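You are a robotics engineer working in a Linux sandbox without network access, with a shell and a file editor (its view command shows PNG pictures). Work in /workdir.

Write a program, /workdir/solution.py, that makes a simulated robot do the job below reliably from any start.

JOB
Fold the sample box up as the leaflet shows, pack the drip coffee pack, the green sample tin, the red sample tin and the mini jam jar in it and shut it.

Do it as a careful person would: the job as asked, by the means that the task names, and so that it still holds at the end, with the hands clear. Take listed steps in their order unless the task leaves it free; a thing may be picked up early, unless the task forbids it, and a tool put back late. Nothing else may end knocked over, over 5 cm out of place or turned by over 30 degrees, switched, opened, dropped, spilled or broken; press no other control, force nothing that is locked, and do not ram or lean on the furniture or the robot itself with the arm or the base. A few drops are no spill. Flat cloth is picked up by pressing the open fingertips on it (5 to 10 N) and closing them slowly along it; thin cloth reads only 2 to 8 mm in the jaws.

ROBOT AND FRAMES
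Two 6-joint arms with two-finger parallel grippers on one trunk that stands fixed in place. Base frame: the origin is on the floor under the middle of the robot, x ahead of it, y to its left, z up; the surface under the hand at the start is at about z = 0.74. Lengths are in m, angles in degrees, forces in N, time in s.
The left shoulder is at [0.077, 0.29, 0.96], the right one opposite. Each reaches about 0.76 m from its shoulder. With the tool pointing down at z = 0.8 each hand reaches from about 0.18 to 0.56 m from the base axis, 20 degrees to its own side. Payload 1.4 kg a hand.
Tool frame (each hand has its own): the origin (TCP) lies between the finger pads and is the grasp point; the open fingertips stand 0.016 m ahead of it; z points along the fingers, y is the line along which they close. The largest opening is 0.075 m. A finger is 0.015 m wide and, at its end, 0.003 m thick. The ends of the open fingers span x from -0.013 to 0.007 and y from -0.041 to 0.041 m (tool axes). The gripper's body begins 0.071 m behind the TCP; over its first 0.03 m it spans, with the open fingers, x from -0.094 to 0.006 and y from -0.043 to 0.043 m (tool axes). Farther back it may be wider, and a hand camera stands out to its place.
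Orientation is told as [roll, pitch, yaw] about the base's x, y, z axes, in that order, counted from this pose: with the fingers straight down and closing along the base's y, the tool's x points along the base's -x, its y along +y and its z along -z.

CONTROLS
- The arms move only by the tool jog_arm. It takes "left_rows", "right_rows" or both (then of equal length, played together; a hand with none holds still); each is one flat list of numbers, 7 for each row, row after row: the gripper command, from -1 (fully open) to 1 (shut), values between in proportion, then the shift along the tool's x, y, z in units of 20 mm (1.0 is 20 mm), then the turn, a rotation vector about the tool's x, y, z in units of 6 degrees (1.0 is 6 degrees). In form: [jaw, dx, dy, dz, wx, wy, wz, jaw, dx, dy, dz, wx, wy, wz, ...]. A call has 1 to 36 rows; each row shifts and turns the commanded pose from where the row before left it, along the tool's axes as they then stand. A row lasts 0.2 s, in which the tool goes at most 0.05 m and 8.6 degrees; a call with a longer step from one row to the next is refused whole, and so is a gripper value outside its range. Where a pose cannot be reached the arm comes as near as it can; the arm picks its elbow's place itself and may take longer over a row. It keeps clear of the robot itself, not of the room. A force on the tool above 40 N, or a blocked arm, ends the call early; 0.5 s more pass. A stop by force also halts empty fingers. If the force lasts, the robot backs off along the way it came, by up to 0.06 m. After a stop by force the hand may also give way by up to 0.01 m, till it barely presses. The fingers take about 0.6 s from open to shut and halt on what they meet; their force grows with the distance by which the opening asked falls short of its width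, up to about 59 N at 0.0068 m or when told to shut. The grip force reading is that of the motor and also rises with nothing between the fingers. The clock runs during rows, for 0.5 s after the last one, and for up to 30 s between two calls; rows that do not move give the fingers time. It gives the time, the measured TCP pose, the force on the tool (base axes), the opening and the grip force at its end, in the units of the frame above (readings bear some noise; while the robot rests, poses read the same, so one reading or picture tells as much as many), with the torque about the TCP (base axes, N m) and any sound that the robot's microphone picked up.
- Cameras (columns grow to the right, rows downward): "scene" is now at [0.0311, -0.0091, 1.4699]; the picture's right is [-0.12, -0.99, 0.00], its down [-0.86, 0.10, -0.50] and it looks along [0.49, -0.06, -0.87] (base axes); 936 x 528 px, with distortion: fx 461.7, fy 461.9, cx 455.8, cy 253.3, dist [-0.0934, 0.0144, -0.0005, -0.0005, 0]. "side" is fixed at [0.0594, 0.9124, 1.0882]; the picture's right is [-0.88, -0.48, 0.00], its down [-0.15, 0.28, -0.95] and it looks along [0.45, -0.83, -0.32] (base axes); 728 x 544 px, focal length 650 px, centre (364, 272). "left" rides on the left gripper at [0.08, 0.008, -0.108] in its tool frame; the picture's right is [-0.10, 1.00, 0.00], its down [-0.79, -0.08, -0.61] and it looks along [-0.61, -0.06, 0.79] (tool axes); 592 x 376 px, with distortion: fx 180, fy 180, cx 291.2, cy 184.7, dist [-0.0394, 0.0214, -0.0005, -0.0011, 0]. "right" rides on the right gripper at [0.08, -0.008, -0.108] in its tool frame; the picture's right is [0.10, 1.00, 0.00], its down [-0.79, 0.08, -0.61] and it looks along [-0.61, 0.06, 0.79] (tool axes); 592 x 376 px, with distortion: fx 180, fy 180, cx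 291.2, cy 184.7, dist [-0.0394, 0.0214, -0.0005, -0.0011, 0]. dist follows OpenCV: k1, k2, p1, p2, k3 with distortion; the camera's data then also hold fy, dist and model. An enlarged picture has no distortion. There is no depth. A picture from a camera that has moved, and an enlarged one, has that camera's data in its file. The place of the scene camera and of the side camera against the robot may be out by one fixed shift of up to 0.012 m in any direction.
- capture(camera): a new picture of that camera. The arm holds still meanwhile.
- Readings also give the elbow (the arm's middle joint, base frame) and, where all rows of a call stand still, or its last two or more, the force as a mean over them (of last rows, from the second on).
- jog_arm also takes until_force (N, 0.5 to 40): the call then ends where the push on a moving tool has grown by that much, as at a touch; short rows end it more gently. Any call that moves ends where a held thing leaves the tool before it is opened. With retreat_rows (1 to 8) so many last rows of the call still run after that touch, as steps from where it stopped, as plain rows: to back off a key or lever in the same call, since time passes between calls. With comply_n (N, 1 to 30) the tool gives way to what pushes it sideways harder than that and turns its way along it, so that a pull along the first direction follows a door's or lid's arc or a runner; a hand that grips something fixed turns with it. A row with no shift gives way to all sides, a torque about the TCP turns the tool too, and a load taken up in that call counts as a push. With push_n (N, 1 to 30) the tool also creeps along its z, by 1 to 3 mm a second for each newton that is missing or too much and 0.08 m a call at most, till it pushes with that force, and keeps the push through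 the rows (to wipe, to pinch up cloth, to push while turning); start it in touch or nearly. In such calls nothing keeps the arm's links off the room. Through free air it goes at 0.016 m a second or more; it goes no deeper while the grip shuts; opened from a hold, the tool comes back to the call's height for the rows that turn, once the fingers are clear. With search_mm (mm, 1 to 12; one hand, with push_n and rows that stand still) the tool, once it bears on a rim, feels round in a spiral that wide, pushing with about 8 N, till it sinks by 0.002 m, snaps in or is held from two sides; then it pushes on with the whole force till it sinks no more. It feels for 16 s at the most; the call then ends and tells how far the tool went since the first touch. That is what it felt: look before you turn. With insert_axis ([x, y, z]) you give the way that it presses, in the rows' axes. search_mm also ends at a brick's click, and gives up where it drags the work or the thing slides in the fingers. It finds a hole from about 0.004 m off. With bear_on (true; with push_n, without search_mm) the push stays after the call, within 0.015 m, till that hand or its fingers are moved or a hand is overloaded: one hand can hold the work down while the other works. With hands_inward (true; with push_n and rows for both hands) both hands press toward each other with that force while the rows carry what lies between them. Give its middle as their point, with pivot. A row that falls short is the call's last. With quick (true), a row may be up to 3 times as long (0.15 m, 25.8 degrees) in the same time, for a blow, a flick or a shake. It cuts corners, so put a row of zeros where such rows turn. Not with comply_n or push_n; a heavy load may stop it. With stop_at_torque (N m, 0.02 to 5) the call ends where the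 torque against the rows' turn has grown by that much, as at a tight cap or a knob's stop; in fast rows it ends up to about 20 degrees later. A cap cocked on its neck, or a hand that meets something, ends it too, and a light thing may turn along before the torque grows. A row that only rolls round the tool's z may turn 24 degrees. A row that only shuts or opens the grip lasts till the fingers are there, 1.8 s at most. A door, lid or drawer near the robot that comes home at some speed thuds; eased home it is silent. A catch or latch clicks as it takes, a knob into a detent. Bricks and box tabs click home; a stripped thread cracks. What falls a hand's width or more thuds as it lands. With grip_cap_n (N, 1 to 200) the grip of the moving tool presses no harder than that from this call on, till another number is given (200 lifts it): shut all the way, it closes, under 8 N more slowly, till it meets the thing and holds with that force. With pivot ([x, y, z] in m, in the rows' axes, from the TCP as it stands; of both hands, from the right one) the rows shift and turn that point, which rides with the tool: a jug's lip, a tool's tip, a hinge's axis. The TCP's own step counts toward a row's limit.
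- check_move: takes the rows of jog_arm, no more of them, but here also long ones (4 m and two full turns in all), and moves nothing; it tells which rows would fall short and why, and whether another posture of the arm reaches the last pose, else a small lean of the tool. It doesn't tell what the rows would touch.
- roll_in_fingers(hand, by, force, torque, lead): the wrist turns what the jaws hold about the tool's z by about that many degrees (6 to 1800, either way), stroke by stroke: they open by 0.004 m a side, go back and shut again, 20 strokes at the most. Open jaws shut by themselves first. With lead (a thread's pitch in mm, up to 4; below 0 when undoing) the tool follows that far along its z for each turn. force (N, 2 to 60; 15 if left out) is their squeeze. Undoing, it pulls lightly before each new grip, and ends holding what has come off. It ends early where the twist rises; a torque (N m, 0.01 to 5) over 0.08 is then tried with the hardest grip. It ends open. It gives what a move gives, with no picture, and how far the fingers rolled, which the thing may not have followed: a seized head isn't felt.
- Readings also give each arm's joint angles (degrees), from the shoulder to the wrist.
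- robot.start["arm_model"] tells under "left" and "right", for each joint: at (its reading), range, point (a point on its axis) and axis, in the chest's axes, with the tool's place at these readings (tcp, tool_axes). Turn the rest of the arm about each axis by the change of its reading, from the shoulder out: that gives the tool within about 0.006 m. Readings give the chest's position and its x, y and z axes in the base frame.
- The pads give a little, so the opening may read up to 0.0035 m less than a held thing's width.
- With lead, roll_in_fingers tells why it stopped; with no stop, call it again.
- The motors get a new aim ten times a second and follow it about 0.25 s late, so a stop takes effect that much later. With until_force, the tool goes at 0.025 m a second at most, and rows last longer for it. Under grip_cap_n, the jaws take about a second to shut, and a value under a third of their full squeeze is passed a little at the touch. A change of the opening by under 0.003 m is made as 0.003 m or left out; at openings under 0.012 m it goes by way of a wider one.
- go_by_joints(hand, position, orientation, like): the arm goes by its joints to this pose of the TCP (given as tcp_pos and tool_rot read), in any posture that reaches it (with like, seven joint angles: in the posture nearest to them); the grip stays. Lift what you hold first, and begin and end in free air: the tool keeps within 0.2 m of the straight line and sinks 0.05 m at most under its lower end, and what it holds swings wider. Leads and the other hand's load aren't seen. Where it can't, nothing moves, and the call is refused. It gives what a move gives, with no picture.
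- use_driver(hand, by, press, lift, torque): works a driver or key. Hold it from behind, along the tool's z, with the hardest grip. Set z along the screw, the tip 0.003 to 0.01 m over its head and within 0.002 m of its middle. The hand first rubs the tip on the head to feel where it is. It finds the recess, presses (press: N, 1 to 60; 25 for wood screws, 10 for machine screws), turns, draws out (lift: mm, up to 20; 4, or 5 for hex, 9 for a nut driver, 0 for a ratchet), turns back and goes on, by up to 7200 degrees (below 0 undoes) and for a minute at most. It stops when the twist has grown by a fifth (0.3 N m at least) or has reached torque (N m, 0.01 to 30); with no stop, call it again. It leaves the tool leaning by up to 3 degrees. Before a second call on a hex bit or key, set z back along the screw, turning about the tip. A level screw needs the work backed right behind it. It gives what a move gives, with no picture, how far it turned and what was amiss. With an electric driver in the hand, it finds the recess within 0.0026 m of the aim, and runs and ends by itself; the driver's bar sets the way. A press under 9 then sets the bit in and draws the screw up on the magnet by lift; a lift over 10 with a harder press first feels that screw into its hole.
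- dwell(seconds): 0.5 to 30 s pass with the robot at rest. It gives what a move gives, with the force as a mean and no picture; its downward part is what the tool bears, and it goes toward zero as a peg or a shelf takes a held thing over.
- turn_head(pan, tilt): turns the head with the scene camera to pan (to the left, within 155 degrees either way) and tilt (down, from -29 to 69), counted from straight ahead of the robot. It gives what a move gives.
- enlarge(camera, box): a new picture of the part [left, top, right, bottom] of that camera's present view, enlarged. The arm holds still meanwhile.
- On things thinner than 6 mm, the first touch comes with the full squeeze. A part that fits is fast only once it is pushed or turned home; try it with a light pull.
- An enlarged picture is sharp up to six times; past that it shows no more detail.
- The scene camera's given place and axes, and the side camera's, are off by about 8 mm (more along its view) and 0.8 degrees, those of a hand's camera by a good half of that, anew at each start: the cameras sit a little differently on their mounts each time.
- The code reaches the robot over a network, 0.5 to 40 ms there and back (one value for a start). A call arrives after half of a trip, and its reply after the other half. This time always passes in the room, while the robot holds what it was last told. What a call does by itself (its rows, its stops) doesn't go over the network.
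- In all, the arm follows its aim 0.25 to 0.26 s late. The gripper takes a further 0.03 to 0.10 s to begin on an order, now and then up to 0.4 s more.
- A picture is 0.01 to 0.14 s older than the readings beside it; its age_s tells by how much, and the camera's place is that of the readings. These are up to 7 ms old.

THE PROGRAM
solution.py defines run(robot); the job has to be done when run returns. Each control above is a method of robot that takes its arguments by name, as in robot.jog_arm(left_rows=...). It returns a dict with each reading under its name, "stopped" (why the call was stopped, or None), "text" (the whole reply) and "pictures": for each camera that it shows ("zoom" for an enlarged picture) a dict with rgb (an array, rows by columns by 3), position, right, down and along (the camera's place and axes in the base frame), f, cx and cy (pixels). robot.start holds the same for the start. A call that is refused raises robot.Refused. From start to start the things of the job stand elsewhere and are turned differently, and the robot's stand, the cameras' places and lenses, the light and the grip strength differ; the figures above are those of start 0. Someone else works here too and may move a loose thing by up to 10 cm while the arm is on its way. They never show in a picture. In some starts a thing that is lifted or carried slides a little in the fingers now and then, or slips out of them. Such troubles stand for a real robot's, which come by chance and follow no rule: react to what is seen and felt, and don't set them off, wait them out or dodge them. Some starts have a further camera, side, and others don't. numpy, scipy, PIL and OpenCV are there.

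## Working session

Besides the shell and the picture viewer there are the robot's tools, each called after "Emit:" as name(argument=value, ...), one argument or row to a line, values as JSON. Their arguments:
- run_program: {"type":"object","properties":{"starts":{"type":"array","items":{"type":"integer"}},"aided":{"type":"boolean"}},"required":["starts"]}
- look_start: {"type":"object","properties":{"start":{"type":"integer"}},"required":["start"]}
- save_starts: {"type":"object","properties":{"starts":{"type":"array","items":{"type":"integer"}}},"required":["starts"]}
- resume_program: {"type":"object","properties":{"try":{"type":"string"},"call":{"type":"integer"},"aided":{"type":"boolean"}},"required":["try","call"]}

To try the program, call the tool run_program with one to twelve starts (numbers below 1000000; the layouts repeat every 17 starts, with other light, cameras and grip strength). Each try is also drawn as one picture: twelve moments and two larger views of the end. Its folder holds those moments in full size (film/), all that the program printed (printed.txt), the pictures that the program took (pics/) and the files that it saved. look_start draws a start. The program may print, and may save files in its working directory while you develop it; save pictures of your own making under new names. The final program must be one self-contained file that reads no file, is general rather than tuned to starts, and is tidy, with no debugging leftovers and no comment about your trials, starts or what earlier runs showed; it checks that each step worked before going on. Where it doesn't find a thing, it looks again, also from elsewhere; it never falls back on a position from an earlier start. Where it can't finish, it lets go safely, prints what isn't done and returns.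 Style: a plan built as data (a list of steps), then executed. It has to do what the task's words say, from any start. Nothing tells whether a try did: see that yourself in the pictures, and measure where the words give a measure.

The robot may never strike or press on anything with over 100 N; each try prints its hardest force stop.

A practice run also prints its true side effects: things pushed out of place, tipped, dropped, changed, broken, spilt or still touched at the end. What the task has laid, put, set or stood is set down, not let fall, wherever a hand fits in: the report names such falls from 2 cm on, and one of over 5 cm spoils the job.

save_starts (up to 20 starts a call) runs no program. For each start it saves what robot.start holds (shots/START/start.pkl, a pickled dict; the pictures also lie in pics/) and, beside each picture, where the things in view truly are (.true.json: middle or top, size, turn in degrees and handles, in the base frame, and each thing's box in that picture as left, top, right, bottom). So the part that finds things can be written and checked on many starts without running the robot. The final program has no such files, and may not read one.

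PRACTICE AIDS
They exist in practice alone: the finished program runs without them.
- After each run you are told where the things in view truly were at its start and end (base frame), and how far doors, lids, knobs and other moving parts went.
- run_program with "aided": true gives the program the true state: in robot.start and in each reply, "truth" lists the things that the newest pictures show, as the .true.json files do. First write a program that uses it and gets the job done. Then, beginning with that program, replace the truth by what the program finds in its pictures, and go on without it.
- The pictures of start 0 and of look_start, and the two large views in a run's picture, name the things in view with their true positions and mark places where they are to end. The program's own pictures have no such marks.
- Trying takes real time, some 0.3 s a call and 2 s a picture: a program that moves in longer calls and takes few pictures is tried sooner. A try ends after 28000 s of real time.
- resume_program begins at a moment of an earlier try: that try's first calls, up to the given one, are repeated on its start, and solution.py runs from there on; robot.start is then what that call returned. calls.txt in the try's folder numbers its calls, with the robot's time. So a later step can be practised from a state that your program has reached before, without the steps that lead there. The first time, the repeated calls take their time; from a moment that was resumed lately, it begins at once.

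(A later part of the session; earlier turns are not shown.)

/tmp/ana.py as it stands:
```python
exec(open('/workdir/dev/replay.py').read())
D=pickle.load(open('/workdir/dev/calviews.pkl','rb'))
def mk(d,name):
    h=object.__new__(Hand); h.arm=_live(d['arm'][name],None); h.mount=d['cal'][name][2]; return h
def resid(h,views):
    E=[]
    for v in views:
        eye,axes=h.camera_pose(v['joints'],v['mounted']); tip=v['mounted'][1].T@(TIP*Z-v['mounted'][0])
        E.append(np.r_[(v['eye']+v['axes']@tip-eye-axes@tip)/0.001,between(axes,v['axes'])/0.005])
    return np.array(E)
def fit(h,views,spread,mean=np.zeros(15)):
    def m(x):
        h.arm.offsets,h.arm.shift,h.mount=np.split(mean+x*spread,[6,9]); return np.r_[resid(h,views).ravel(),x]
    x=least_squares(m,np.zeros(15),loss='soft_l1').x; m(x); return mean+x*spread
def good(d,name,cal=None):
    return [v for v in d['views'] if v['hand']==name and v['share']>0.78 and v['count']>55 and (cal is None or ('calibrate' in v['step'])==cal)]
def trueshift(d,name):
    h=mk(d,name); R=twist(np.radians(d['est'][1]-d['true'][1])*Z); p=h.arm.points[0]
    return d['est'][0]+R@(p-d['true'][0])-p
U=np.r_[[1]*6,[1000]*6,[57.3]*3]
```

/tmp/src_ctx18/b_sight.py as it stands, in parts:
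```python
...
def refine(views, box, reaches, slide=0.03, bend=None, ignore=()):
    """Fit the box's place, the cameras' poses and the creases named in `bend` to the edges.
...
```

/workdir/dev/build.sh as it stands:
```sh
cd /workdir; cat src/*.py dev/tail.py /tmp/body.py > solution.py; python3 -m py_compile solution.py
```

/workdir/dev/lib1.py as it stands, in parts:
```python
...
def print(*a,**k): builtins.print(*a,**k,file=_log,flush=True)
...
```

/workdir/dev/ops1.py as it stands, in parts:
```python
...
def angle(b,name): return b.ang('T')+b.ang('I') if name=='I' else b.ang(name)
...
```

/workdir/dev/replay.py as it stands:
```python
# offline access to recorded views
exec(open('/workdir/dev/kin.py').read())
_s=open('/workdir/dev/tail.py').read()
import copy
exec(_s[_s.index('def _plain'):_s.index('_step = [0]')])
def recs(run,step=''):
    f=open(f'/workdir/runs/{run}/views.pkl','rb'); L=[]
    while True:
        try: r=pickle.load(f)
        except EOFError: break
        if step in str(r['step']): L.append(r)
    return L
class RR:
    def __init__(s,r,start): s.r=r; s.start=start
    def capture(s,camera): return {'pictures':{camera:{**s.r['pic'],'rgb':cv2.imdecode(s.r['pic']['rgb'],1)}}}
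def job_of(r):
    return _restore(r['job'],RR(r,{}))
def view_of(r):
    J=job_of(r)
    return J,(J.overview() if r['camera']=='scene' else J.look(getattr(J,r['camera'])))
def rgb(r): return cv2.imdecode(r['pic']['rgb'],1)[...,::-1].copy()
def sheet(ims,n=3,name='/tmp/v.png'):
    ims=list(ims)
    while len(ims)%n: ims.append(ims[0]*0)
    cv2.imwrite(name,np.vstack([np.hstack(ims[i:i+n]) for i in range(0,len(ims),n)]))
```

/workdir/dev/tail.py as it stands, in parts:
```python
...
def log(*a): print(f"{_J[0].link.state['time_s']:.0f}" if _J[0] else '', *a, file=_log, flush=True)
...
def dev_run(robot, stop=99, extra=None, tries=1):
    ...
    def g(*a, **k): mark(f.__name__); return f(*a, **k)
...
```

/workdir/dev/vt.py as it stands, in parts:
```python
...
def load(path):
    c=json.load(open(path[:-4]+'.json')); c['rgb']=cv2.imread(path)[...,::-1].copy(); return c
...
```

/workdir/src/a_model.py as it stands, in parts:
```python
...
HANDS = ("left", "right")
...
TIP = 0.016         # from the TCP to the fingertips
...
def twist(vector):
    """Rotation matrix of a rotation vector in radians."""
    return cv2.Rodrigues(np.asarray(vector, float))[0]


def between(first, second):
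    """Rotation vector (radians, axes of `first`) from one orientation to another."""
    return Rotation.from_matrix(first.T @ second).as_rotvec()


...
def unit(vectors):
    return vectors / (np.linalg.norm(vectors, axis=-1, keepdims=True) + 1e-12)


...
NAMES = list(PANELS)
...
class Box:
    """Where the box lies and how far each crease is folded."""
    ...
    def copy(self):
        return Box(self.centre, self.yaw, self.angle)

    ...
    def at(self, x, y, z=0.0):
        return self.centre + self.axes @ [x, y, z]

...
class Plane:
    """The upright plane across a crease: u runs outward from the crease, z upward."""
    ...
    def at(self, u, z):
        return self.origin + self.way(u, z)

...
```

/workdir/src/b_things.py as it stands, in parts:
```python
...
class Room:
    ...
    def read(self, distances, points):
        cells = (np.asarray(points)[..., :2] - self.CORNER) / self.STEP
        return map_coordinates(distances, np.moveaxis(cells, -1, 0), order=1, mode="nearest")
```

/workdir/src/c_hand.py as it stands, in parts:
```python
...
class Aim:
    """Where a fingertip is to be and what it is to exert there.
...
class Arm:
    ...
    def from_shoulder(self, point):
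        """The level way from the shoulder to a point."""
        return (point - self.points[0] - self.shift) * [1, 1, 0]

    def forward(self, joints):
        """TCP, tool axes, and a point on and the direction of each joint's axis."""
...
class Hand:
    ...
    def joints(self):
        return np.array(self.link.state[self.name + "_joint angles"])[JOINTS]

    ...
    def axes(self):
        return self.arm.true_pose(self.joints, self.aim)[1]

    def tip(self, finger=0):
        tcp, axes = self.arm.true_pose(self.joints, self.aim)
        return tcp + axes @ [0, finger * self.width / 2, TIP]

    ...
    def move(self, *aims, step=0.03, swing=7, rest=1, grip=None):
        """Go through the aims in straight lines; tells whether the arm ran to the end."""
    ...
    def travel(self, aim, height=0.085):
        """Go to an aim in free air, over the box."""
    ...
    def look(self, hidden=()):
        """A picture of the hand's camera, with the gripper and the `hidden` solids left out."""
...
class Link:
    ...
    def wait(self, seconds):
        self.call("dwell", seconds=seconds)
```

View /tmp/v.png

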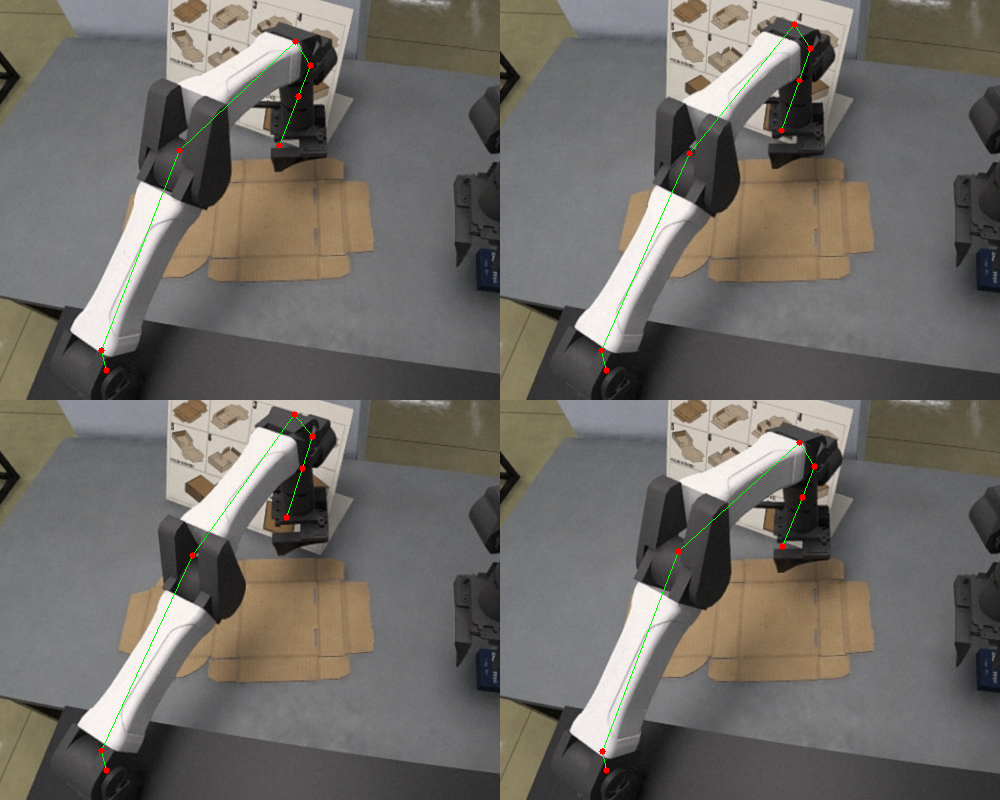

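```bash
cd /workdir; cat > /tmp/a7.py <<'P'
exec(open('/tmp/ana.py').read())
O=pickle.load(open('/tmp/O.pkl','rb'))
rows=[]
for d,o in zip(D,O):
    for name in HANDS:
        h=mk(d,name); h.arm.offsets,h.arm.shift,h.mount=np.split(o[name,'c'][1],[6,9])
        V=[v for v in d['views'] if v['hand']==name]; E=resid(h,V)
        for v,e in zip(V,E):
            out=unit(h.arm.from_shoulder(h.arm.forward(v['joints'])[0])); j=v['joints']
            rows.append((name=='left',j[1],j[2],j[3],j[3]+h.arm.offsets[3],v['share'],e[:3]@out,e[2],h.arm.offsets[3],int(d['run'].split('start')[1]),v['step']))
A=np.array([r[:-1] for r in rows])
for side in (1,0):
    print('left' if side else 'right','rows: j3, cols: true j4; n/fail/radial')
    for lo,hi in ((0,30),(30,38),(38,45),(45,52),(52,60),(60,80)):
        s=f'{lo}-{hi}'.ljust(7)
        for a,b in ((-90,55),(55,62),(62,68),(68,72),(72,76),(76,80),(80,99)):
            m=(A[:,0]==side)&(A[:,2]>=lo)&(A[:,2]<hi)&(A[:,4]>=a)&(A[:,4]<b); g=m&(A[:,5]>0.75)
            s+=f"{m.sum():4d}/{m.sum()-g.sum():<3d}{np.median(A[g,6]) if g.any() else 0:5.1f} |"
        print(s)
for r in rows:
    if r[0] and r[4]>72: print(np.array(r[1:-1]),r[-1][:20])
P
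python3 /tmp/a7.py
```

```text
left rows: j3, cols: true j4; n/fail/radial
0-30      0/0    0.0 |   0/0    0.0 |   0/0    0.0 |   0/0    0.0 |   0/0    0.0 |   1/1    0.0 |   0/0    0.0 |
30-38     0/0    0.0 |   0/0    0.0 |   0/0    0.0 |   0/0    0.0 |   5/3    2.7 |  17/7   -4.6 |   0/0    0.0 |
38-45     0/0    0.0 |   0/0    0.0 |   0/0    0.0 |   7/7    0.0 |  44/12  -1.8 |   0/0    0.0 |   0/0    0.0 |
45-52     0/0    0.0 |   0/0    0.0 |   0/0    0.0 | 100/18  -1.0 |  29/5   -3.9 |   0/0    0.0 |   0/0    0.0 |
52-60     0/0    0.0 |   0/0    0.0 | 145/8   -1.5 |  90/21  -0.8 |   0/0    0.0 |   0/0    0.0 |   0/0    0.0 |
60-80    74/0   -1.0 | 418/2   -1.6 | 497/18  -1.3 |  27/0   -0.9 |   0/0    0.0 |   2/0    0.5 |  16/0   -0.3 |
right rows: j3, cols: true j4; n/fail/radial
0-30      0/0    0.0 |   0/0    0.0 |   0/0    0.0 |   2/2    0.0 |   5/2    0.9 |   1/0   -0.4 |   0/0    0.0 |
30-38     0/0    0.0 |   0/0    0.0 |  25/2   -1.7 |   7/1   -1.0 |   0/0    0.0 |   0/0    0.0 |   0/0    0.0 |
38-45     0/0    0.0 |  26/3   -1.0 |  23/1   -1.3 |   0/0    0.0 |   0/0    0.0 |   0/0    0.0 |   0/0    0.0 |
45-52     2/0   -1.4 |  27/4   -0.3 |   0/0    0.0 |   0/0    0.0 |   2/0   -0.1 |   0/0    0.0 |   0/0    0.0 |
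52-60     1/0    0.1 |   9/1   -0.6 |   1/0    0.8 |   9/0    0.1 |   1/0    0.0 |   0/0    0.0 |   0/0    0.0 |
60-80    82/0    0.1 |  11/0    0.5 |  16/0    0.2 |   3/0   -0.4 |   0/0    0.0 |   0/0    0.0 |   0/0    0.0 |
[43.2 74.  81.8 80.8  1.  -0.2  0.  -1.   3. ] calibrate the left a
[47.3 65.1 81.7 83.6  1.  -0.6  0.4  1.9  5. ] calibrate the left a
[37.9 83.2 78.2 79.5  1.   0.2  0.8  1.3 17. ] calibrate the left a
[32.  92.  74.9 78.6  1.   0.5  1.3  3.7 23. ] calibrate the left a
[34.8 88.1 79.6 80.2  1.   0.2  2.4  0.6 24. ] calibrate the left a
[45.5 68.7 77.8 81.   1.   0.2  0.5  3.2 25. ] calibrate the left a
[60.5 44.9 70.9 74.1  1.  -0.8  1.4  3.2 25. ] lay the blank out
[37.  84.3 78.9 79.5  1.   0.4  1.1  0.6 26. ] calibrate the left a
[61.2 44.9 72.6 73.2  0.8 -0.5 -2.1  0.6 26. ] set the box for pack
[61.2 45.3 72.4 73.   0.8 -1.  -2.4  0.6 26. ] fold the right wing 
[61.6 45.7 72.2 72.8  0.8 -0.4 -2.2  0.6 26. ] fold the right wing 
[42.  75.8 82.6 81.   1.  -0.9  1.3 -1.6 27. ] calibrate the left a
[36.5 85.5 79.6 79.2  1.  -0.6  0.5 -0.4 28. ] calibrate the left a
[33.7 89.8 77.7 79.8  1.  -0.6  2.2  2.1 30. ] calibrate the left a
[34.7 88.4 81.6 80.2  1.  -0.   1.1 -1.4 31. ] calibrate the left a
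[62.1 44.6 78.1 72.4  1.  -3.2  1.  -5.7 32. ] fold the right wall 
[66.6 39.  80.4 74.7  1.   1.4  3.6 -5.7 32. ] fold the right wall 
[63.8 43.7 77.8 72.1  1.  -2.2  1.2 -5.7 32. ] fold the right wall 
[63.1 44.7 77.8 72.1  1.  -3.1  0.6 -5.7 32. ] fold the right wall 
[67.1 35.8 82.7 77.   0.8 -4.9 -2.  -5.7 32. ] set the box for pack
[67.1 36.3 82.2 76.5  0.7 -4.8 -2.4 -5.7 32. ] set the box for pack
[64.4 40.5 80.4 74.7  0.7 -4.7 -7.1 -5.7 32. ] fold the right wing 
[57.6 49.6 78.4 72.7  1.  -4.2 -3.8 -5.7 32. ] fold the right wing 
[66.2 35.8 82.8 77.1  0.8 -4.7 -2.6 -5.7 32. ] fold the right wing 
[58.3 48.1 79.1 73.4  0.9 -3.7 -1.4 -5.7 32. ] fold the right wing 
[63.1 41.7 79.8 74.1  0.8 -3.9 -6.2 -5.7 32. ] fold the right wing 
[66.6 37.5 81.6 75.9  0.8 -4.3 -1.7 -5.7 32. ] fold the right wing 
[64.  41.2 80.2 74.5  0.8 -3.  -0.8 -5.7 32. ] fold the right wing 
[68.  35.9 82.5 76.8  0.7 -3.7 -4.  -5.7 32. ] fold the right wing 
[66.7 37.  81.9 76.2  0.7 -3.5 -2.3 -5.7 32. ] fold the right wing 
[63.  43.2 79.3 73.6  0.8 -3.5 -1.7 -5.7 32. ] fold the right wing 
[67.5 36.3 82.2 76.5  0.8 -5.3 -2.3 -5.7 32. ] fold the right wing 
[67.2 35.9 82.5 76.8  0.8 -4.5 -2.8 -5.7 32. ] fold the right wing 
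[62.4 45.3 75.3 72.4  1.  -1.5  1.3 -2.9 33. ] fold the right wall 
[63.5 42.7 76.5 73.6  1.  -1.6  0.9 -2.9 33. ] fold the right wall 
[66.7 36.1 80.1 77.2  0.8 -0.5 -1.5 -2.9 33. ] set the box for pack
[61.7 44.1 76.4 73.5  0.9  0.  -1.7 -2.9 33. ] fold the left wing u
[66.4 37.  79.5 76.6  0.7 -1.6 -1.5 -2.9 33. ] fold the left wing u
[58.  49.6 81.8 72.9  0.8 -6.  -4.6 -8.9 19. ] set the box for pack
[64.8 39.4 84.  75.1  0.7 19.8 12.1 -8.9 19. ] fold the flap up
[57.4 50.4 81.1 72.2  0.8 -6.5 -4.1 -8.9 19. ] fold the flap up
[ 61.8  45.1  81.   72.1   0.7 -10.5  -7.2  -8.9  19. ] fold the right wing 
[58.1 49.5 81.8 72.9  0.8 -7.1 -4.  -8.9 19. ] fold the right wing 
[63.2 43.  82.4 73.5  0.8 -6.7 -5.6 -8.9 19. ] fold the right wing 
[57.5 50.4 81.1 72.2  0.8 -6.7 -4.2 -8.9 19. ] fold the right wing 
[63.8 41.2 83.2 74.3  0.7 -8.5 -1.3 -8.9 19. ] fold the right wing 
[59.6 45.4 83.2 74.3  0.9 -7.2 -1.6 -8.9 19. ] fold the right wing 
[63.  43.4 82.3 73.4  0.8 -6.9 -0.6 -8.9 19. ] fold the right wing 
[57.9 49.3 81.8 72.9  0.8 -6.3 -5.5 -8.9 19. ] fold the right wing 
[63.8 40.3 83.3 74.4  0.7  4.7  7.  -8.9 19. ] fold the left wing u
[57.2 50.5 81.1 72.2  0.9 -6.3 -4.2 -8.9 19. ] fold the left wing u
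[62.4 43.2 82.9 74.   0.7 18.  11.5 -8.9 19. ] set the box for pack
[57.8 49.9 81.6 72.7  0.8 -6.5 -2.  -8.9 19. ] set the box for pack
[47.6 65.7 83.8 83.   1.  -0.4  0.8 -0.8 35. ] calibrate the left a
[62.4 43.  74.9 74.1  0.9  0.2 -1.6 -0.8 35. ] fold the flap up
[43.  73.9 82.  81.1  1.  -0.3  0.  -0.9 37. ] calibrate the left a
[62.4 43.2 75.2 74.3  0.9 -2.1 -4.4 -0.9 37. ] set the box for pack
[61.9 44.2 74.6 73.7  0.9 -1.8 -4.4 -0.9 37. ] fold the right wing 
[36.1 86.  81.3 81.1  1.   0.4  2.2 -0.2 38. ] calibrate the left a
[60.8 46.3 72.8 72.6  0.8 -0.7 -0.6 -0.2 38. ] fold the right wing 
[43.2 72.7 78.4 80.2  1.  -0.   0.4  1.8 39. ] calibrate the left a
[33.2 91.1 78.5 79.   1.   0.   2.4  0.5 41. ] calibrate the left a
[41.8 74.8 75.7 78.8  1.   1.   1.   3.1 42. ] calibrate the left a
[59.8 45.6 70.5 73.6  1.  -0.5  0.8  3.1 42. ] lay the blank out
[40.7 78.  82.8 82.3  1.  -0.7  1.6 -0.5 45. ] calibrate the left a
[63.6 41.9 74.8 74.3  0.9  0.1 -1.8 -0.5 45. ] set the box for pack
[62.7 42.8 74.5 74.   0.9  0.  -1.8 -0.5 45. ] fold the right wing 
[64.8 39.7 76.1 75.6  0.9  0.5 -1.6 -0.5 45. ] fold the right wing 
[64.5 39.3 76.1 75.6  0.8 -0.3 -2.3 -0.5 45. ] fold the right wing 
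[43.4 72.7 79.9 80.8  1.  -0.8  1.1  0.9 46. ] calibrate the left a
[34.4 88.4 77.  78.1  1.  -0.2  1.9  1.1 34. ] calibrate the left a
[32.  91.6 75.2 78.9  1.   0.4  1.2  3.7 40. ] calibrate the left a
[35.2 87.2 78.  78.6  1.   1.   2.   0.6 43. ] calibrate the left a
[41.9 75.8 82.3 80.7  1.  -1.   0.6 -1.6 44. ] calibrate the left a
[35.  87.8 78.3 80.6  1.  -0.2  2.9  2.3 47. ] calibrate the left a
[63.9 40.  73.2 75.5  0.9 -0.6 -0.5  2.3 47. ] fold the right wing 
[35.9 86.5 81.9 80.6  1.   0.3  1.  -1.3 48. ] calibrate the left a
[61.5 46.  73.9 72.6  0.8  0.6 -2.8 -1.3 48. ] set the box for pack
[61.8 44.9 78.4 72.6  1.  -3.7  1.2 -5.8 49. ] fold the right wall 
[64.3 41.2 79.6 73.8  1.  -2.6  0.6 -5.8 49. ] fold the right wall 
[65.5 40.8 79.6 73.8  1.  -2.2  2.  -5.8 49. ] fold the right wall 
[63.7 43.2 78.8 73.   1.  -3.2  1.  -5.8 49. ] fold the right wall 
[62.1 44.7 78.6 72.8  1.  -3.9  1.5 -5.8 49. ] set the box straight
[66.9 35.4 83.  77.2  0.8 -4.6 -2.3 -5.8 49. ] set the box for pack
[37.9 83.2 82.7 80.   1.  -1.1  0.2 -2.7 50. ] calibrate the left a
[62.8 42.2 77.  74.3  0.8 -1.9 -2.  -2.7 50. ] fold the flap up
[48.7 62.6 81.3 84.4  1.   0.8  0.9  3.1 59. ] calibrate the left a
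[60.  46.  70.5 73.6  1.  -0.1  1.5  3.1 59. ] lay the blank out
[62.3 42.7 71.4 74.5  0.9 -0.6 -2.8  3.1 59. ] set the box for pack
[62.5 42.5 71.5 74.6  0.8 -1.  -2.3  3.1 59. ] fold the right wing 
[35.7 85.9 77.8 79.1  1.   0.5  1.2  1.3 51. ] calibrate the left a
[47.4 65.9 84.5 83.6  1.   0.5  0.5 -0.9 52. ] calibrate the left a
[66.5 36.2 78.2 77.2  0.9 -0.4 -3.  -1.  54. ] set the box for pack
[60.6 46.1 73.5 72.5  0.9 -0.3 -3.2 -1.  54. ] fold the right wing 
[66.9 35.4 78.6 77.6  0.9 -1.7 -3.2 -1.  54. ] fold the right wing 
[36.  86.4 81.2 80.9  1.   0.2  1.5 -0.3 55. ] calibrate the left a
[45.  69.3 79.8 81.6  1.   0.1  0.8  1.8 56. ] calibrate the left a
[32.4 90.8 75.9 79.6  1.  -0.6  1.5  3.7 57. ] calibrate the left a
[34.9 88.3 79.9 80.5  1.   0.5  2.1  0.6 58. ] calibrate the left a
[39.1 81.2 80.4 80.9  1.   0.5  0.7  0.5 60. ] calibrate the left a
[60.7 46.9 71.7 72.2  0.8  1.1 -1.9  0.5 60. ] fold the right wing 
[42.5 75.  82.8 81.1  1.  -0.6  0.8 -1.7 61. ] calibrate the left a
[37.1 84.  80.5 80.2  1.  -1.1  1.1 -0.3 62. ] calibrate the left a
[66.2 37.4 84.5 75.5  0.7 28.7 14.1 -9.  70. ] fold the flap up
[ 60.9  44.6  83.5  74.5   0.6 -10.9  -9.   -9.   70. ] fold the flap up
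[66.7 35.9 85.3 76.3  0.7 16.7 10.5 -9.  70. ] fold the flap up
[59.3 46.7 82.7 73.7  0.9 -9.1 -0.7 -9.  70. ] fold the flap up
[66.5 36.4 85.  76.   0.7  1.3  5.4 -9.  70. ] fold the right wing 
[61.8 42.2 84.8 75.8  0.7 -9.8 -6.2 -9.  70. ] fold the right wing 
[64.9 39.4 84.4 75.4  0.8 16.6 13.7 -9.  70. ] fold the right wing 
[59.3 47.5 82.4 73.4  0.7 -8.6 -6.7 -9.  70. ] fold the right wing 
[62.8 44.2 81.6 72.6  0.8 -8.9 -4.9 -9.  70. ] fold the right wing 
[59.7 47.7 82.  73.   0.5  8.1 14.7 -9.  70. ] fold the right wing 
[58.5 45.9 83.1 74.1  0.9  1.8  4.5 -9.  70. ] fold the right wing 
[62.4 44.1 81.  72.1  0.  -1.4  8.1 -8.9 87. ] set the box for pack
[62.8 43.1 81.9 73.   0.  -5.1 11.  -8.9 87. ] set the box for pack
[59.8 47.2 82.6 73.7  0.7 -7.2 -6.5 -8.9 87. ] set the box for pack
[65.4 37.6 83.8 74.9  0.7  7.3  5.6 -8.9 87. ] fold the flap up
[58.9 48.3 81.8 72.9  0.7 -5.9 -5.1 -8.9 87. ] fold the flap up
[64.3 40.7 83.2 74.3  0.7 -0.7  3.1 -8.9 87. ] fold the left wing u
[62.1 43.4 81.2 72.3  0.  -1.3  9.4 -8.9 87. ] fold the left wing u
[41.7 75.6 78.8 79.9  1.   0.   0.4  1.1 63. ] calibrate the left a
[34.1 89.1 77.8 80.1  1.  -0.6  1.7  2.3 64. ] calibrate the left a
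[36.5 85.9 82.1 80.7  1.   0.2  0.9 -1.4 65. ] calibrate the left a
[63.1 45.4 77.7 72.1  1.  -5.4 -0.5 -5.6 66. ] fold the right wall 
[66.5 37.5 81.5 75.9  1.   9.8  9.1 -5.6 66. ] fold the right wall 
[67.8 33.5 83.4 77.8  1.  13.5  8.3 -5.6 66. ] fold the right wall 
[62.2 43.9 78.1 72.5  0.8 -1.3  2.  -5.6 66. ] fold the right wing 
[36.9 84.8 82.4 79.6  1.  -1.1  0.9 -2.8 67. ] calibrate the left a
[36.4 85.1 77.9 79.   1.   0.   1.9  1.1 68. ] calibrate the left a
[41.5 76.4 81.  80.2  1.   0.4  0.1 -0.8 71. ] calibrate the left a
[35.4 87.5 80.7 80.4  1.   0.3  1.7 -0.3 72. ] calibrate the left a
[45.6 68.6 80.1 82.   1.  -0.2  0.9  1.9 73. ] calibrate the left a
[61.9 44.3 71.2 73.1  1.  -1.8  1.1  1.9 73. ] fold the right wall 
[ 59.9  47.   70.2  72.1   0.8  -5.2 -11.4   1.9  73. ] fold the right wall 
[37.9 82.5 78.5 82.1  1.   0.4  1.6  3.6 74. ] calibrate the left a
[60.8 46.3 68.6 72.2  1.  -2.4  0.9  3.6 74. ] fold the right wall 
[65.6 34.6 73.5 77.1  0.   2.9 -0.   3.6 74. ] fold the right wall 
[ 67.1  28.   73.7  77.3   0.5 -10.4   0.4   3.6  74. ] fold the right wall 
[ 66.   34.4  73.5  77.1   0.3 -11.1   5.    3.6  74. ] fold the right wall 
[ 66.6  30.   74.7  78.3   0.9 -14.   -2.1   3.6  74. ] fold the right wall 
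```

```bash
cd /workdir; cat > /tmp/a8.py <<'P'
exec(open('/tmp/ana.py').read())
O=pickle.load(open('/tmp/O.pkl','rb'))
def tbox(T):
    t=T['sample box']; b=Box(t['centre'],t['yaw'])
    for k in NAMES[1:]: b.angle[k]=T.get(k,{}).get('now',0.)
    return b
for d,o in zip(D,O):
  if d['run'] not in ('157_start74','157_start66','151_start87','151_start70'): continue
  R=twist(np.radians(d['est'][1]-d['true'][1])*Z); last=None; n=0
  for r in recs(d['run']):
    if r.get('camera') not in HANDS or 'calib' in r['step'] or 'clear' in r['step'] or r['step'].startswith('pack'): continue
    J=job_of(r); h=getattr(J,r['camera'])
    if h.joints[2]>47 or (last is not None and np.abs(h.joints-last).max()<3) or n>7: continue
    last=h.joints; n+=1
    h.arm.offsets,h.arm.shift,h.mount=np.split(o[h.name,'c'][1],[6,9])
    v=J.look(h); t=tbox(r['truth']); box=Box(d['est'][0]+R@(t.centre-d['true'][0]),t.yaw+d['est'][1]-d['true'][1],t.angle)
    out=unit(h.arm.from_shoulder(h.tip())); F=np.c_[out,np.cross(Z,out),Z]; e0,a0=v.eye,v.axes; best=[]
    for k in (-0.025,-0.012,0,0.012,0.025):
      for z in (0,):
        v.eye,v.axes,v.sway=e0+k*out,a0,(0.02,3)
        (s,),(c,)=refine([v],box.copy(),(14,8,4,2,2),slide=1e-5); best.append((c,s,v.eye,v.axes))
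    c,s,v.eye,v.axes=max(best,key=lambda t:t[0])
    e=resid(h,[dict(joints=v.joints,mounted=v.mounted,eye=v.eye,axes=v.axes)])[0]
    p,A=h.reading
    print(d['run'][-2:],h.name[0],f'{h.arm.offsets[3]:.1f}',h.joints[1:4],f'{s:.2f}','res',(e[:3]@F)[[0,2]],f'{(v.axes@e[3:]*0.286)@F[:,1]:.1f}','read-target',((p-h.target[0])@F*1000)[[0,2]],f'{np.degrees(h.target[1]@between(h.target[1],A))@F[:,1]:.1f}','F',(np.array(J.link.state[h.name+'_wrist_force'])@F)[[0,2]],r['step'][5:19])
P
python3 /tmp/a8.py
```

```text
70 r -0.9 [61.6 45.8 59.4] 0.65 res [  0.9 -13.2] 2.6 read-target [-0.4  0.4] 0.1 F [-7.2 -0.7] the front ears
70 l -9.0 [66.2 37.4 84.5] 0.83 res [27. 26.] -5.3 read-target [1.1 0.7] -0.3 F [7.3 0.1] the flap up
70 l -9.0 [60.9 44.6 83.5] 0.60 res [-10.8 -10.2] 2.2 read-target [-2.3 -5.3] 0.4 F [-6.1 -2.3] the flap up
70 l -9.0 [66.7 35.9 85.3] 0.86 res [15.3 16.8] -3.5 read-target [3.4 2.3] -0.6 F [ 5.9 -0.6] the flap up
70 l -9.0 [59.3 46.7 82.7] 0.91 res [-9.2 -0.7] 0.2 read-target [ 0.6 -1.8] 0.3 F [1.5 0.3] the flap up
70 l -9.0 [66.5 36.4 85. ] 0.74 res [1.1 6.6] -1.1 read-target [1.7 2.1] -0.6 F [7.4 0.5] the right wing
70 l -9.0 [61.8 42.2 84.8] 0.69 res [-12.6  -2.7] 1.1 read-target [-0.5 -2.6] 0.3 F [ 2.7 -1.3] the right wing
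70 l -9.0 [64.9 39.4 84.4] 0.87 res [16.5 15.4] -2.3 read-target [0.2 3.4] 0.2 F [5.1 1. ] the right wing
87 r -0.9 [67.  35.8 64.7] 0.78 res [-2.7 -0.5] 0.2 read-target [-0.6 -2.1] 0.2 F [-6.6 -0.4] the front ears
87 r -0.9 [68.9 32.8 66.2] 0.90 res [-2.5 -0.4] 0.1 read-target [-2.6 -5.1] 0.6 F [ 3.1 -0.3] the front ears
87 l -8.9 [62.4 44.1 81. ] 0.66 res [-24.5 -16.5] 4.1 read-target [1.2 2. ] -0.8 F [-2.  -1.2] he box for pac
87 l -8.9 [65.4 37.6 83.8] 0.68 res [6.4 9.6] -1.7 read-target [4.2 4.9] -1.5 F [6.4 0.1] the flap up
87 l -8.9 [61.9 44.4 80.7] 0.73 res [-30.1  -8.9] 1.3 read-target [2.4 4.5] -1.2 F [-7.6 -1.5] the flap up
87 l -8.9 [61.3 45.4 80.2] 0.74 res [-4.7  2.9] -0.6 read-target [6.5 5.2] -1.5 F [1.  1.5] the left wing 
87 l -8.9 [62.5 45.1 80.4] 0.66 res [-19.  -13.3] 3.6 read-target [-0.5 -2.5] -0.3 F [ 2.8 -0.6] the left wing 
87 l -8.9 [64.3 40.7 83.2] 0.76 res [-3.3  5.6] -1.2 read-target [2.  1.6] -0.2 F [-4.5 -0.1] the left wing 
66 l -5.6 [63.1 45.4 77.7] 0.98 res [-7.2  2.7] -0.0 read-target [-1.4 -5.6] 0.9 F [ 6.3 -1.3] the right wall
66 l -5.6 [66.5 37.5 81.5] 0.99 res [ 8.4 11.2] -2.5 read-target [-1.2 -0.7] 0.4 F [9.2 0.4] the right wall
66 l -5.6 [67.8 33.5 83.4] 0.96 res [15.6  7.7] -2.3 read-target [1.5 5.4] -0.5 F [3.2 1.1] the right wall
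66 r -4.1 [61.6 45.8 63.4] 0.76 res [1.  0.6] 0.1 read-target [0.6 1.9] 0.1 F [-0.7  0.2] the front ears
66 l -5.6 [62.2 43.9 78.1] 0.86 res [-1.4  2. ] -0.3 read-target [4.3 7.4] -1.0 F [2.6 1.6] the right wing
74 l 3.6 [60.8 46.3 68.6] 0.98 res [-4.2  2.7] -0.5 read-target [0.6 1.1] -0.3 F [-8.  -1.3] the right wall
74 l 3.6 [65.6 34.6 73.5] 1.00 res [-24.4 -14.5] 4.0 read-target [ 4.2 12.6] -2.3 F [-8.8  0.2] the right wall
74 l 3.6 [67.1 28.  73.7] 1.00 res [-20.1  -9.2] 1.4 read-target [25.5  9.9] -7.2 F [-9.7 -3.2] the right wall
74 l 3.6 [66.  34.4 73.5] 0.93 res [-27.3  -1.1] 1.4 read-target [3.9 9.2] -2.0 F [-9.6  0.5] the right wall
74 l 3.6 [66.6 30.  74.7] 0.93 res [-15.    0.6] -0.7 read-target [14.5  4.1] -4.5 F [-9.1 -2.5] the right wall
74 r 4.8 [67.  35.  60.5] 0.83 res [-8.5 -2.8] 0.6 read-target [-0.   1.6] -0.2 F [1.2 0.7] the front ears
74 r 4.8 [65.4 39.5 59.2] 0.91 res [-7.6 -2.5] 0.5 read-target [-5.4 -5.8] 1.2 F [-4.1 -0.1] the front ears
74 r 4.8 [65.8 31.9 64. ] 0.92 res [-15.4  -7.5] 1.1 read-target [-0.7  5.7] -0.4 F [-9.5 -0.3] the front ears
```

```bash
cd /workdir; cat > /tmp/body.py <<'P'
def probe(J):
    h=J.left; box=J.box.copy()
    def measure(tag):
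        v=J.look(h); out=unit(h.arm.from_shoulder(h.tip())); F=np.c_[out,np.cross(Z,out),Z]; e0,a0=v.eye,v.axes; best=[]
        for k in (-0.025,-0.012,0,0.012,0.025):
            v.eye,v.axes,v.sway=e0+k*out,a0,(0.02,3)
            (s,),(c,)=refine([v],box.copy(),(14,8,4,2,2),slide=1e-5); best.append((c,s,v.eye,v.axes))
        c,s,eye,ax=max(best,key=lambda t:t[0]); tip=v.mounted[1].T@(TIP*Z-v.mounted[0]); e=(eye+ax@tip-e0-a0@tip)*1000; p,A=h.reading
        log(tag,h.joints[1:4],f'{s:.2f}','res',(e@F)[[0,2]],f'{np.degrees(ax@between(a0,ax))@F[:,1]:.1f}','read-target',((p-h.target[0])@F*1000)[[0,2]],f'{np.degrees(h.target[1]@between(h.target[1],A))@F[:,1]:.1f}','F',(np.array(J.link.state['left_wrist_force'])@F)[[0,2]])
    plane=Plane(box,'right wall',0,False)
    for k,u in enumerate((-0.06,-0.02,0.0,0.015,0.03,0.04,0.015,-0.02,0.04,0.0)):
        aim=Aim(plane.at(u,0.075),plane.axes(0,0),0.02)
        h.travel(aim) if k==0 else h.move(aim)
        measure(f'u={u}'); J.link.wait(1); measure('   +1s')
        if k>3: J.link.wait(3); measure('   +4s')
def run(robot): dev_run(robot, stop=0, extra=probe)
P
sh dev/build.sh
```

```text
(no output)
```

Emit:
resume_program(
  try="157_start74",
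  call=134,
  aided=true,
)

```text
start 74: the program ran to its end; ended at 217 s after 54 calls; force stops 0; side effects: none; picture: runs/158_start74/film.png
truly, at the start (base frame, m): sample box middle [0.422, 0.237, 0.741], turned 14.0 degrees; drip coffee pack middle [0.328, -0.214, 0.754], turned -99.0 degrees; sample box inside top [0.422, 0.238, 0.743], turned 14.0 degrees; sample tin middle [0.421, -0.146, 0.754], turned 11.0 degrees; sample tin middle [0.265, -0.031, 0.754], turned 13.0 degrees; mini jam jar middle [0.555, 0.018, 0.757], turned 12.0 degrees; sample box left side middle [0.314, 0.21, 0.741], turned to 0.0 degrees (shut 90.0, open 0.0); sample box left front ear middle [0.339, 0.108, 0.741], turned to -0.0 degrees (shut 90.0, open 0.0); sample box front wall middle [0.447, 0.135, 0.741], turned to -0.0 degrees (shut 90.0, open 0.0); sample box left back ear middle [0.29, 0.311, 0.741], turned to 0.0 degrees (shut 90.0, open 0.0); sample box wall top middle [0.453, 0.108, 0.741], turned to -0.0 degrees (shut 90.0, open 0.0); sample box inner wall middle [0.46, 0.081, 0.741], turned to -0.0 degrees (shut 90.0, open 0.0); sample box back wall middle [0.398, 0.338, 0.741], turned to -0.0 degrees (shut 90.0, open 0.0); sample box right side middle [0.531, 0.263, 0.741], turned to 0.0 degrees (shut 90.0, open 0.0); sample box right front ear middle [0.555, 0.161, 0.741], turned to -0.0 degrees (shut 90.0, open 0.0); sample box left lid wing middle [0.275, 0.414, 0.741], turned to 0.0 degrees (shut 90.0, open 0.0)
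truly, at the end (base frame, m): sample box middle [0.441, 0.156, 0.742], turned 12.0 degrees; drip coffee pack middle [0.371, -0.268, 0.754], turned -180.0 degrees; sample box inside top [0.441, 0.158, 0.743], turned 12.0 degrees; sample tin middle [0.552, -0.256, 0.755], turned 11.0 degrees; sample tin middle [0.471, -0.257, 0.755], turned 13.0 degrees; mini jam jar middle [0.508, -0.33, 0.757], turned 10.0 degrees; sample box right side middle [0.55, 0.18, 0.742], turned to 0.1 degrees (shut 90.0, open 0.0); sample box right back ear middle [0.528, 0.282, 0.742], turned to 0.1 degrees (shut 90.0, open 0.0); sample box right front ear middle [0.573, 0.078, 0.742], turned to 0.0 degrees (shut 90.0, open 0.0); sample box back wall middle [0.419, 0.258, 0.742], turned to 0.0 degrees (shut 90.0, open 0.0); sample box front wall middle [0.464, 0.055, 0.742], turned to 0.1 degrees (shut 90.0, open 0.0); sample box wall top middle [0.47, 0.027, 0.742], turned to -0.0 degrees (shut 90.0, open 0.0); sample box inner wall middle [0.476, 0.0, 0.742], turned to -0.0 degrees (shut 90.0, open 0.0); sample box left side middle [0.332, 0.132, 0.742], turned to 0.0 degrees (shut 90.0, open 0.0); sample box right lid wing middle [0.496, 0.38, 0.742], turned to 0.0 degrees (shut 90.0, open 0.0); sample box lid middle [0.398, 0.355, 0.742], turned to -0.0 degrees (shut 90.0, open 0.0)
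truly, parts that move: sample box left side turns from 90 (shut) to 0 (open) degrees: 0 at the start, 0 to 0 on the way, 0 at the end; sample box left front ear turns from 90 (shut) to 0 (open) degrees: -0 at the start, -0 to -0 on the way, 0 at the end; sample box front wall turns from 90 (shut) to 0 (open) degrees: -0 at the start, -0 to 0.1 on the way, 0.1 at the end; sample box left back ear turns from 90 (shut) to 0 (open) degrees: 0 at the start, 0 to 0.1 on the way, 0.1 at the end; sample box wall top turns from 90 (shut) to 0 (open) degrees: -0 at the start, -0 to -0 on the way, -0 at the end; sample box inner wall turns from 90 (shut) to 0 (open) degrees: -0 at the start, -0 to -0 on the way, -0 at the end; sample box back wall turns from 90 (shut) to 0 (open) degrees: -0 at the start, -0 to -0 on the way, 0 at the end; sample box right side turns from 90 (shut) to 0 (open) degrees: 0 at the start, 0 to 0.1 on the way, 0.1 at the end
```

```bash
cd /workdir; cat runs/$(ls runs | tail -1)/log.txt | cut -c1-150
```

```text
166 resumed /workdir/runs/157_start74/steps.pkl fold the right wall up 0.0
166 == 6 fold the right wall up (call 134, real 101) [0.441 0.156 y12 t0 ]
168 u=-0.06 [42.9 78.6 54.2] 1.00 res [-2.5  0.1] -0.2 read-target [1.4 3.5] -0.4 F [-0.3  1.5]
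170    +1s [42.9 78.6 54.2] 1.00 res [-1.9 -0.3] 0.0 read-target [1.3 3.4] -0.3 F [-0.9  0.4]
171 u=-0.02 [50.3 65.7 59.6] 1.00 res [-1.3 -2.4] 0.5 read-target [-0.3  1.9] -0.3 F [-3.5 -0.7]
173    +1s [50.3 65.6 59.6] 1.00 res [-1.6 -2.8] 0.6 read-target [-0.2  1.9] -0.3 F [-2.8  0.2]
174 u=0.0 [55.  57.  63.5] 1.00 res [-2.9 -2.6] 0.3 read-target [0.  1.7] -0.4 F [-3.7 -0.1]
176    +1s [55.  57.  63.5] 1.00 res [-3.2 -2.5] 0.2 read-target [0.1 1.8] -0.4 F [-3.1 -0.4]
177 u=0.015 [59.2 49.4 67.1] 1.00 res [-6.3  0.7] -0.6 read-target [-0.4  1.3] -0.3 F [-4.6 -1.2]
178    +1s [59.1 49.3 67.1] 1.00 res [-7.  -0.7] -0.4 read-target [-0.4  1.4] -0.4 F [-3.8  0.2]
179 u=0.03 [64.3 39.5 72.3] 1.00 res [-12.1  -4.4] 0.5 read-target [-2.6  1.5] 0.2 F [-8.1 -0.8]
181    +1s [64.3 38.9 72.3] 1.00 res [-8.2 -2.1] -0.1 read-target [0. 4.] -0.4 F [-6.5 -0.9]
185    +4s [64.6 38.8 72.3] 1.00 res [-8.7 -1.4] -0.2 read-target [-0.2  2.1] -0.2 F [-5.8  0. ]
186 u=0.04 [69.3 28.2 74.4] 1.00 res [-31.2 -18.4] 3.3 read-target [14.4  8.5] -4.0 F [-8.1 -2.3]
187    +1s [69.4 28.2 73.6] 1.00 res [-16.2  -4.8] -0.4 read-target [17.8  7.7] -4.7 F [-6.8 -1.2]
191    +4s [69.4 28.1 73.6] 1.00 res [-17.1  -3.7] -0.6 read-target [18.   7.7] -4.7 F [-8.2 -1. ]
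192 u=0.015 [61.8 47.1 69. ] 1.00 res [17.7 15.9] -4.2 read-target [ -4.2 -10.3] 2.0 F [ 8.4 -0.5]
194    +1s [61.6 47.  68.6] 1.00 res [-3.2  1.6] -1.1 read-target [-1.3 -8.8] 1.2 F [ 9.9 -0.8]
197    +4s [61.6 47.4 68.5] 1.00 res [-8.7 -0.8] -0.3 read-target [ -3.3 -10.3] 1.7 F [7.6 0.4]
198 u=-0.02 [51.3 64.5 60.3] 1.00 res [-5.1 -0.4] -0.4 read-target [ 0.5 -0.7] 0.1 F [3.  0.6]
200    +1s [51.3 64.5 60.3] 1.00 res [-4.9 -0.4] -0.3 read-target [ 0.4 -0.8] 0.3 F [2.8 0.3]
204    +4s [51.3 64.6 60.3] 1.00 res [-5.1  0. ] -0.4 read-target [ 0.2 -0.9] 0.3 F [3.9 0.3]
205 u=0.04 [70.4 26.4 77.9] 0.98 res [-34.  -16.4] 2.7 read-target [3.7 5.7] -1.1 F [-7.3 -1.3]
207    +1s [70.5 26.6 72.2] 0.65 res [-39.   -9.3] 3.4 read-target [27.1  5.9] -6.6 F [-8.7 -1.8]
210    +4s [70.6 28.8 72.3] 1.00 res [-17.1  -4.8] -0.5 read-target [18.3 -5.3] -4.2 F [-20.1  -4.1]
212 u=0.0 [57.9 54.6 65.7] 1.00 res [29.4 19.2] -4.8 read-target [ -3.7 -10.7] 2.2 F [ 8.7 -1. ]
213    +1s [57.5 54.6 65. ] 1.00 res [18.5 15.4] -4.1 read-target [-0.4 -7.5] 1.1 F [6.7 0.7]
217    +4s [57.4 55.1 65. ] 1.00 res [-6.6 -0.3] -0.6 read-target [-2.3 -9.1] 1.5 F [7.6 0.1]
```

```bash
cd /workdir; cat > /tmp/seq.py <<'P'
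import glob,re,sys
key={'6':'R','8':'L','11':'T','16':'Fl','17':'RW','18':'LW'}
for n in sys.argv[1].split(','):
  for f in sorted(glob.glob(f'/workdir/runs/{n}_*/log.txt')):
    step=None; seq={}
    for l in open(f):
        if ' == ' in l: step=l.split()[2]
        elif step in key and 'fit [' in l:
            m=re.search(rf' {key[step]}=-?\d+(?:/(-?\d+))?',l)
            if m: seq.setdefault(step,[]).append(m.group(1) or m.group(0).split('=')[1])
            else: seq.setdefault(step,[]).append('*')
    print(f.split('/')[-2][-6:].replace('tart','').replace('art',''),' | '.join(' '.join(seq.get(s,[])[1:]) for s in sys.argv[2].split(',')))
P
python3 /tmp/seq.py 151,157 6,8,17,18
```

```text
51 12 29 38 77 | 21 34 76 | 10 23 28 34 * * 34 35 * * 35 61 87 89 | 27 85 * * 85 87
52 17 33 76 | 22 35 78 | 13 30 40 * * 40 87 89 | 28 77 89
54 24 40 78 | 23 38 68 81 | 14 25 34 44 44 * * 44 76 89 | 29 87
55 6 22 33 73 * * 73 80 | 20 33 78 | 5 23 31 71 * * 71 85 | 0 0 10 31 86 90
56 10 22 29 34 72 * * 72 81 | 21 35 78 | 5 11 25 30 38 * * 38 71 86 | 27 80 88
57 16 32 62 79 | 23 37 68 77 | 10 27 29 34 * * 34 39 83 86 | * * 0 28 83 86
58 14 26 34 72 * * 72 79 | 24 38 79 | 8 24 31 38 * * 38 71 86 | 28 84 86
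60 0 5 26 62 76 | 20 33 78 | 1 23 26 27 30 * * 30 66 81 89 | 1 25 77 88
61 9 20 28 32 76 | 21 35 78 | 7 22 27 32 32 * * 32 70 86 | 27 76 85
62 11 24 29 36 75 | 22 36 78 | 13 19 25 26 31 36 * * 36 65 87 89 | 8 33 84 89
70 11 23 29 32 34 36 37 37 69 * * 69 81 | 23 37 78 | 12 27 35 * * * 35 38 38 * | 
87 12 23 31 31 32 32 * * 32 32 32 35 35 * * 34 37 37 38 38 38 39 39 39 76 | 23 37 79 | 1 8 22 33 33 * * * * 33 36 36 * * * * 36 69 88 | * * * * 0 28 85 * * * * 85 93
104 11 21 29 29 31 68 * * 68 70 70 * * 70 70 79 | 21 34 78 | 7 25 34 34 * * * 34 * * * 34 * * * | 
63 12 29 38 77 | 20 32 41 79 | 8 24 28 31 36 36 * * 36 84 88 | 0 6 29 79 86
64 7 25 35 75 | 15 30 41 80 | 1 8 * * 8 25 34 74 87 | 2 * * 2 26 38 86 90
65 23 36 69 80 | 21 36 79 | 13 28 35 36 36 * * 36 57 85 89 | * * 0 30 87 91
66 7 24 30 34 37 39 43 74 78 | 14 27 37 78 | 6 19 21 27 30 38 38 * * 38 68 83 85 | * * 0 0 0 0 * * 0 0 0 1 16 * * 16 31 82 90
67 9 24 32 72 82 | 18 31 40 79 | 7 20 25 32 78 90 | 3 * * 3 25 39 86 90
68 13 29 40 73 81 | 18 32 39 79 | 6 28 27 * * 27 33 * * 33 33 * * 33 34 38 38 * * 38 71 89 | 25 39 88
69 12 29 38 79 | 21 34 68 79 | 16 33 84 90 | 6 * * * * 6 28 41 88
71 5 22 35 76 | 5 21 33 42 79 | 0 9 23 31 71 87 | 0 0 0 1 16 32 80 89
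72 19 35 67 80 | 22 34 78 | 8 8 8 8 30 32 * * 32 37 37 * * 37 71 * * 71 87 | 7 10 33 89
73 14 25 27 33 36 * * 36 38 72 * * 72 | 21 34 42 79 | 3 * * 3 20 29 30 32 * * 32 33 * * 33 33 * * 33 34 36 36 * * 36 54 * * 54 84 88 | 26 40 88
74 3 7 14 20 29 31 37 37 73 74 | 2 18 29 38 79 |  | 
```

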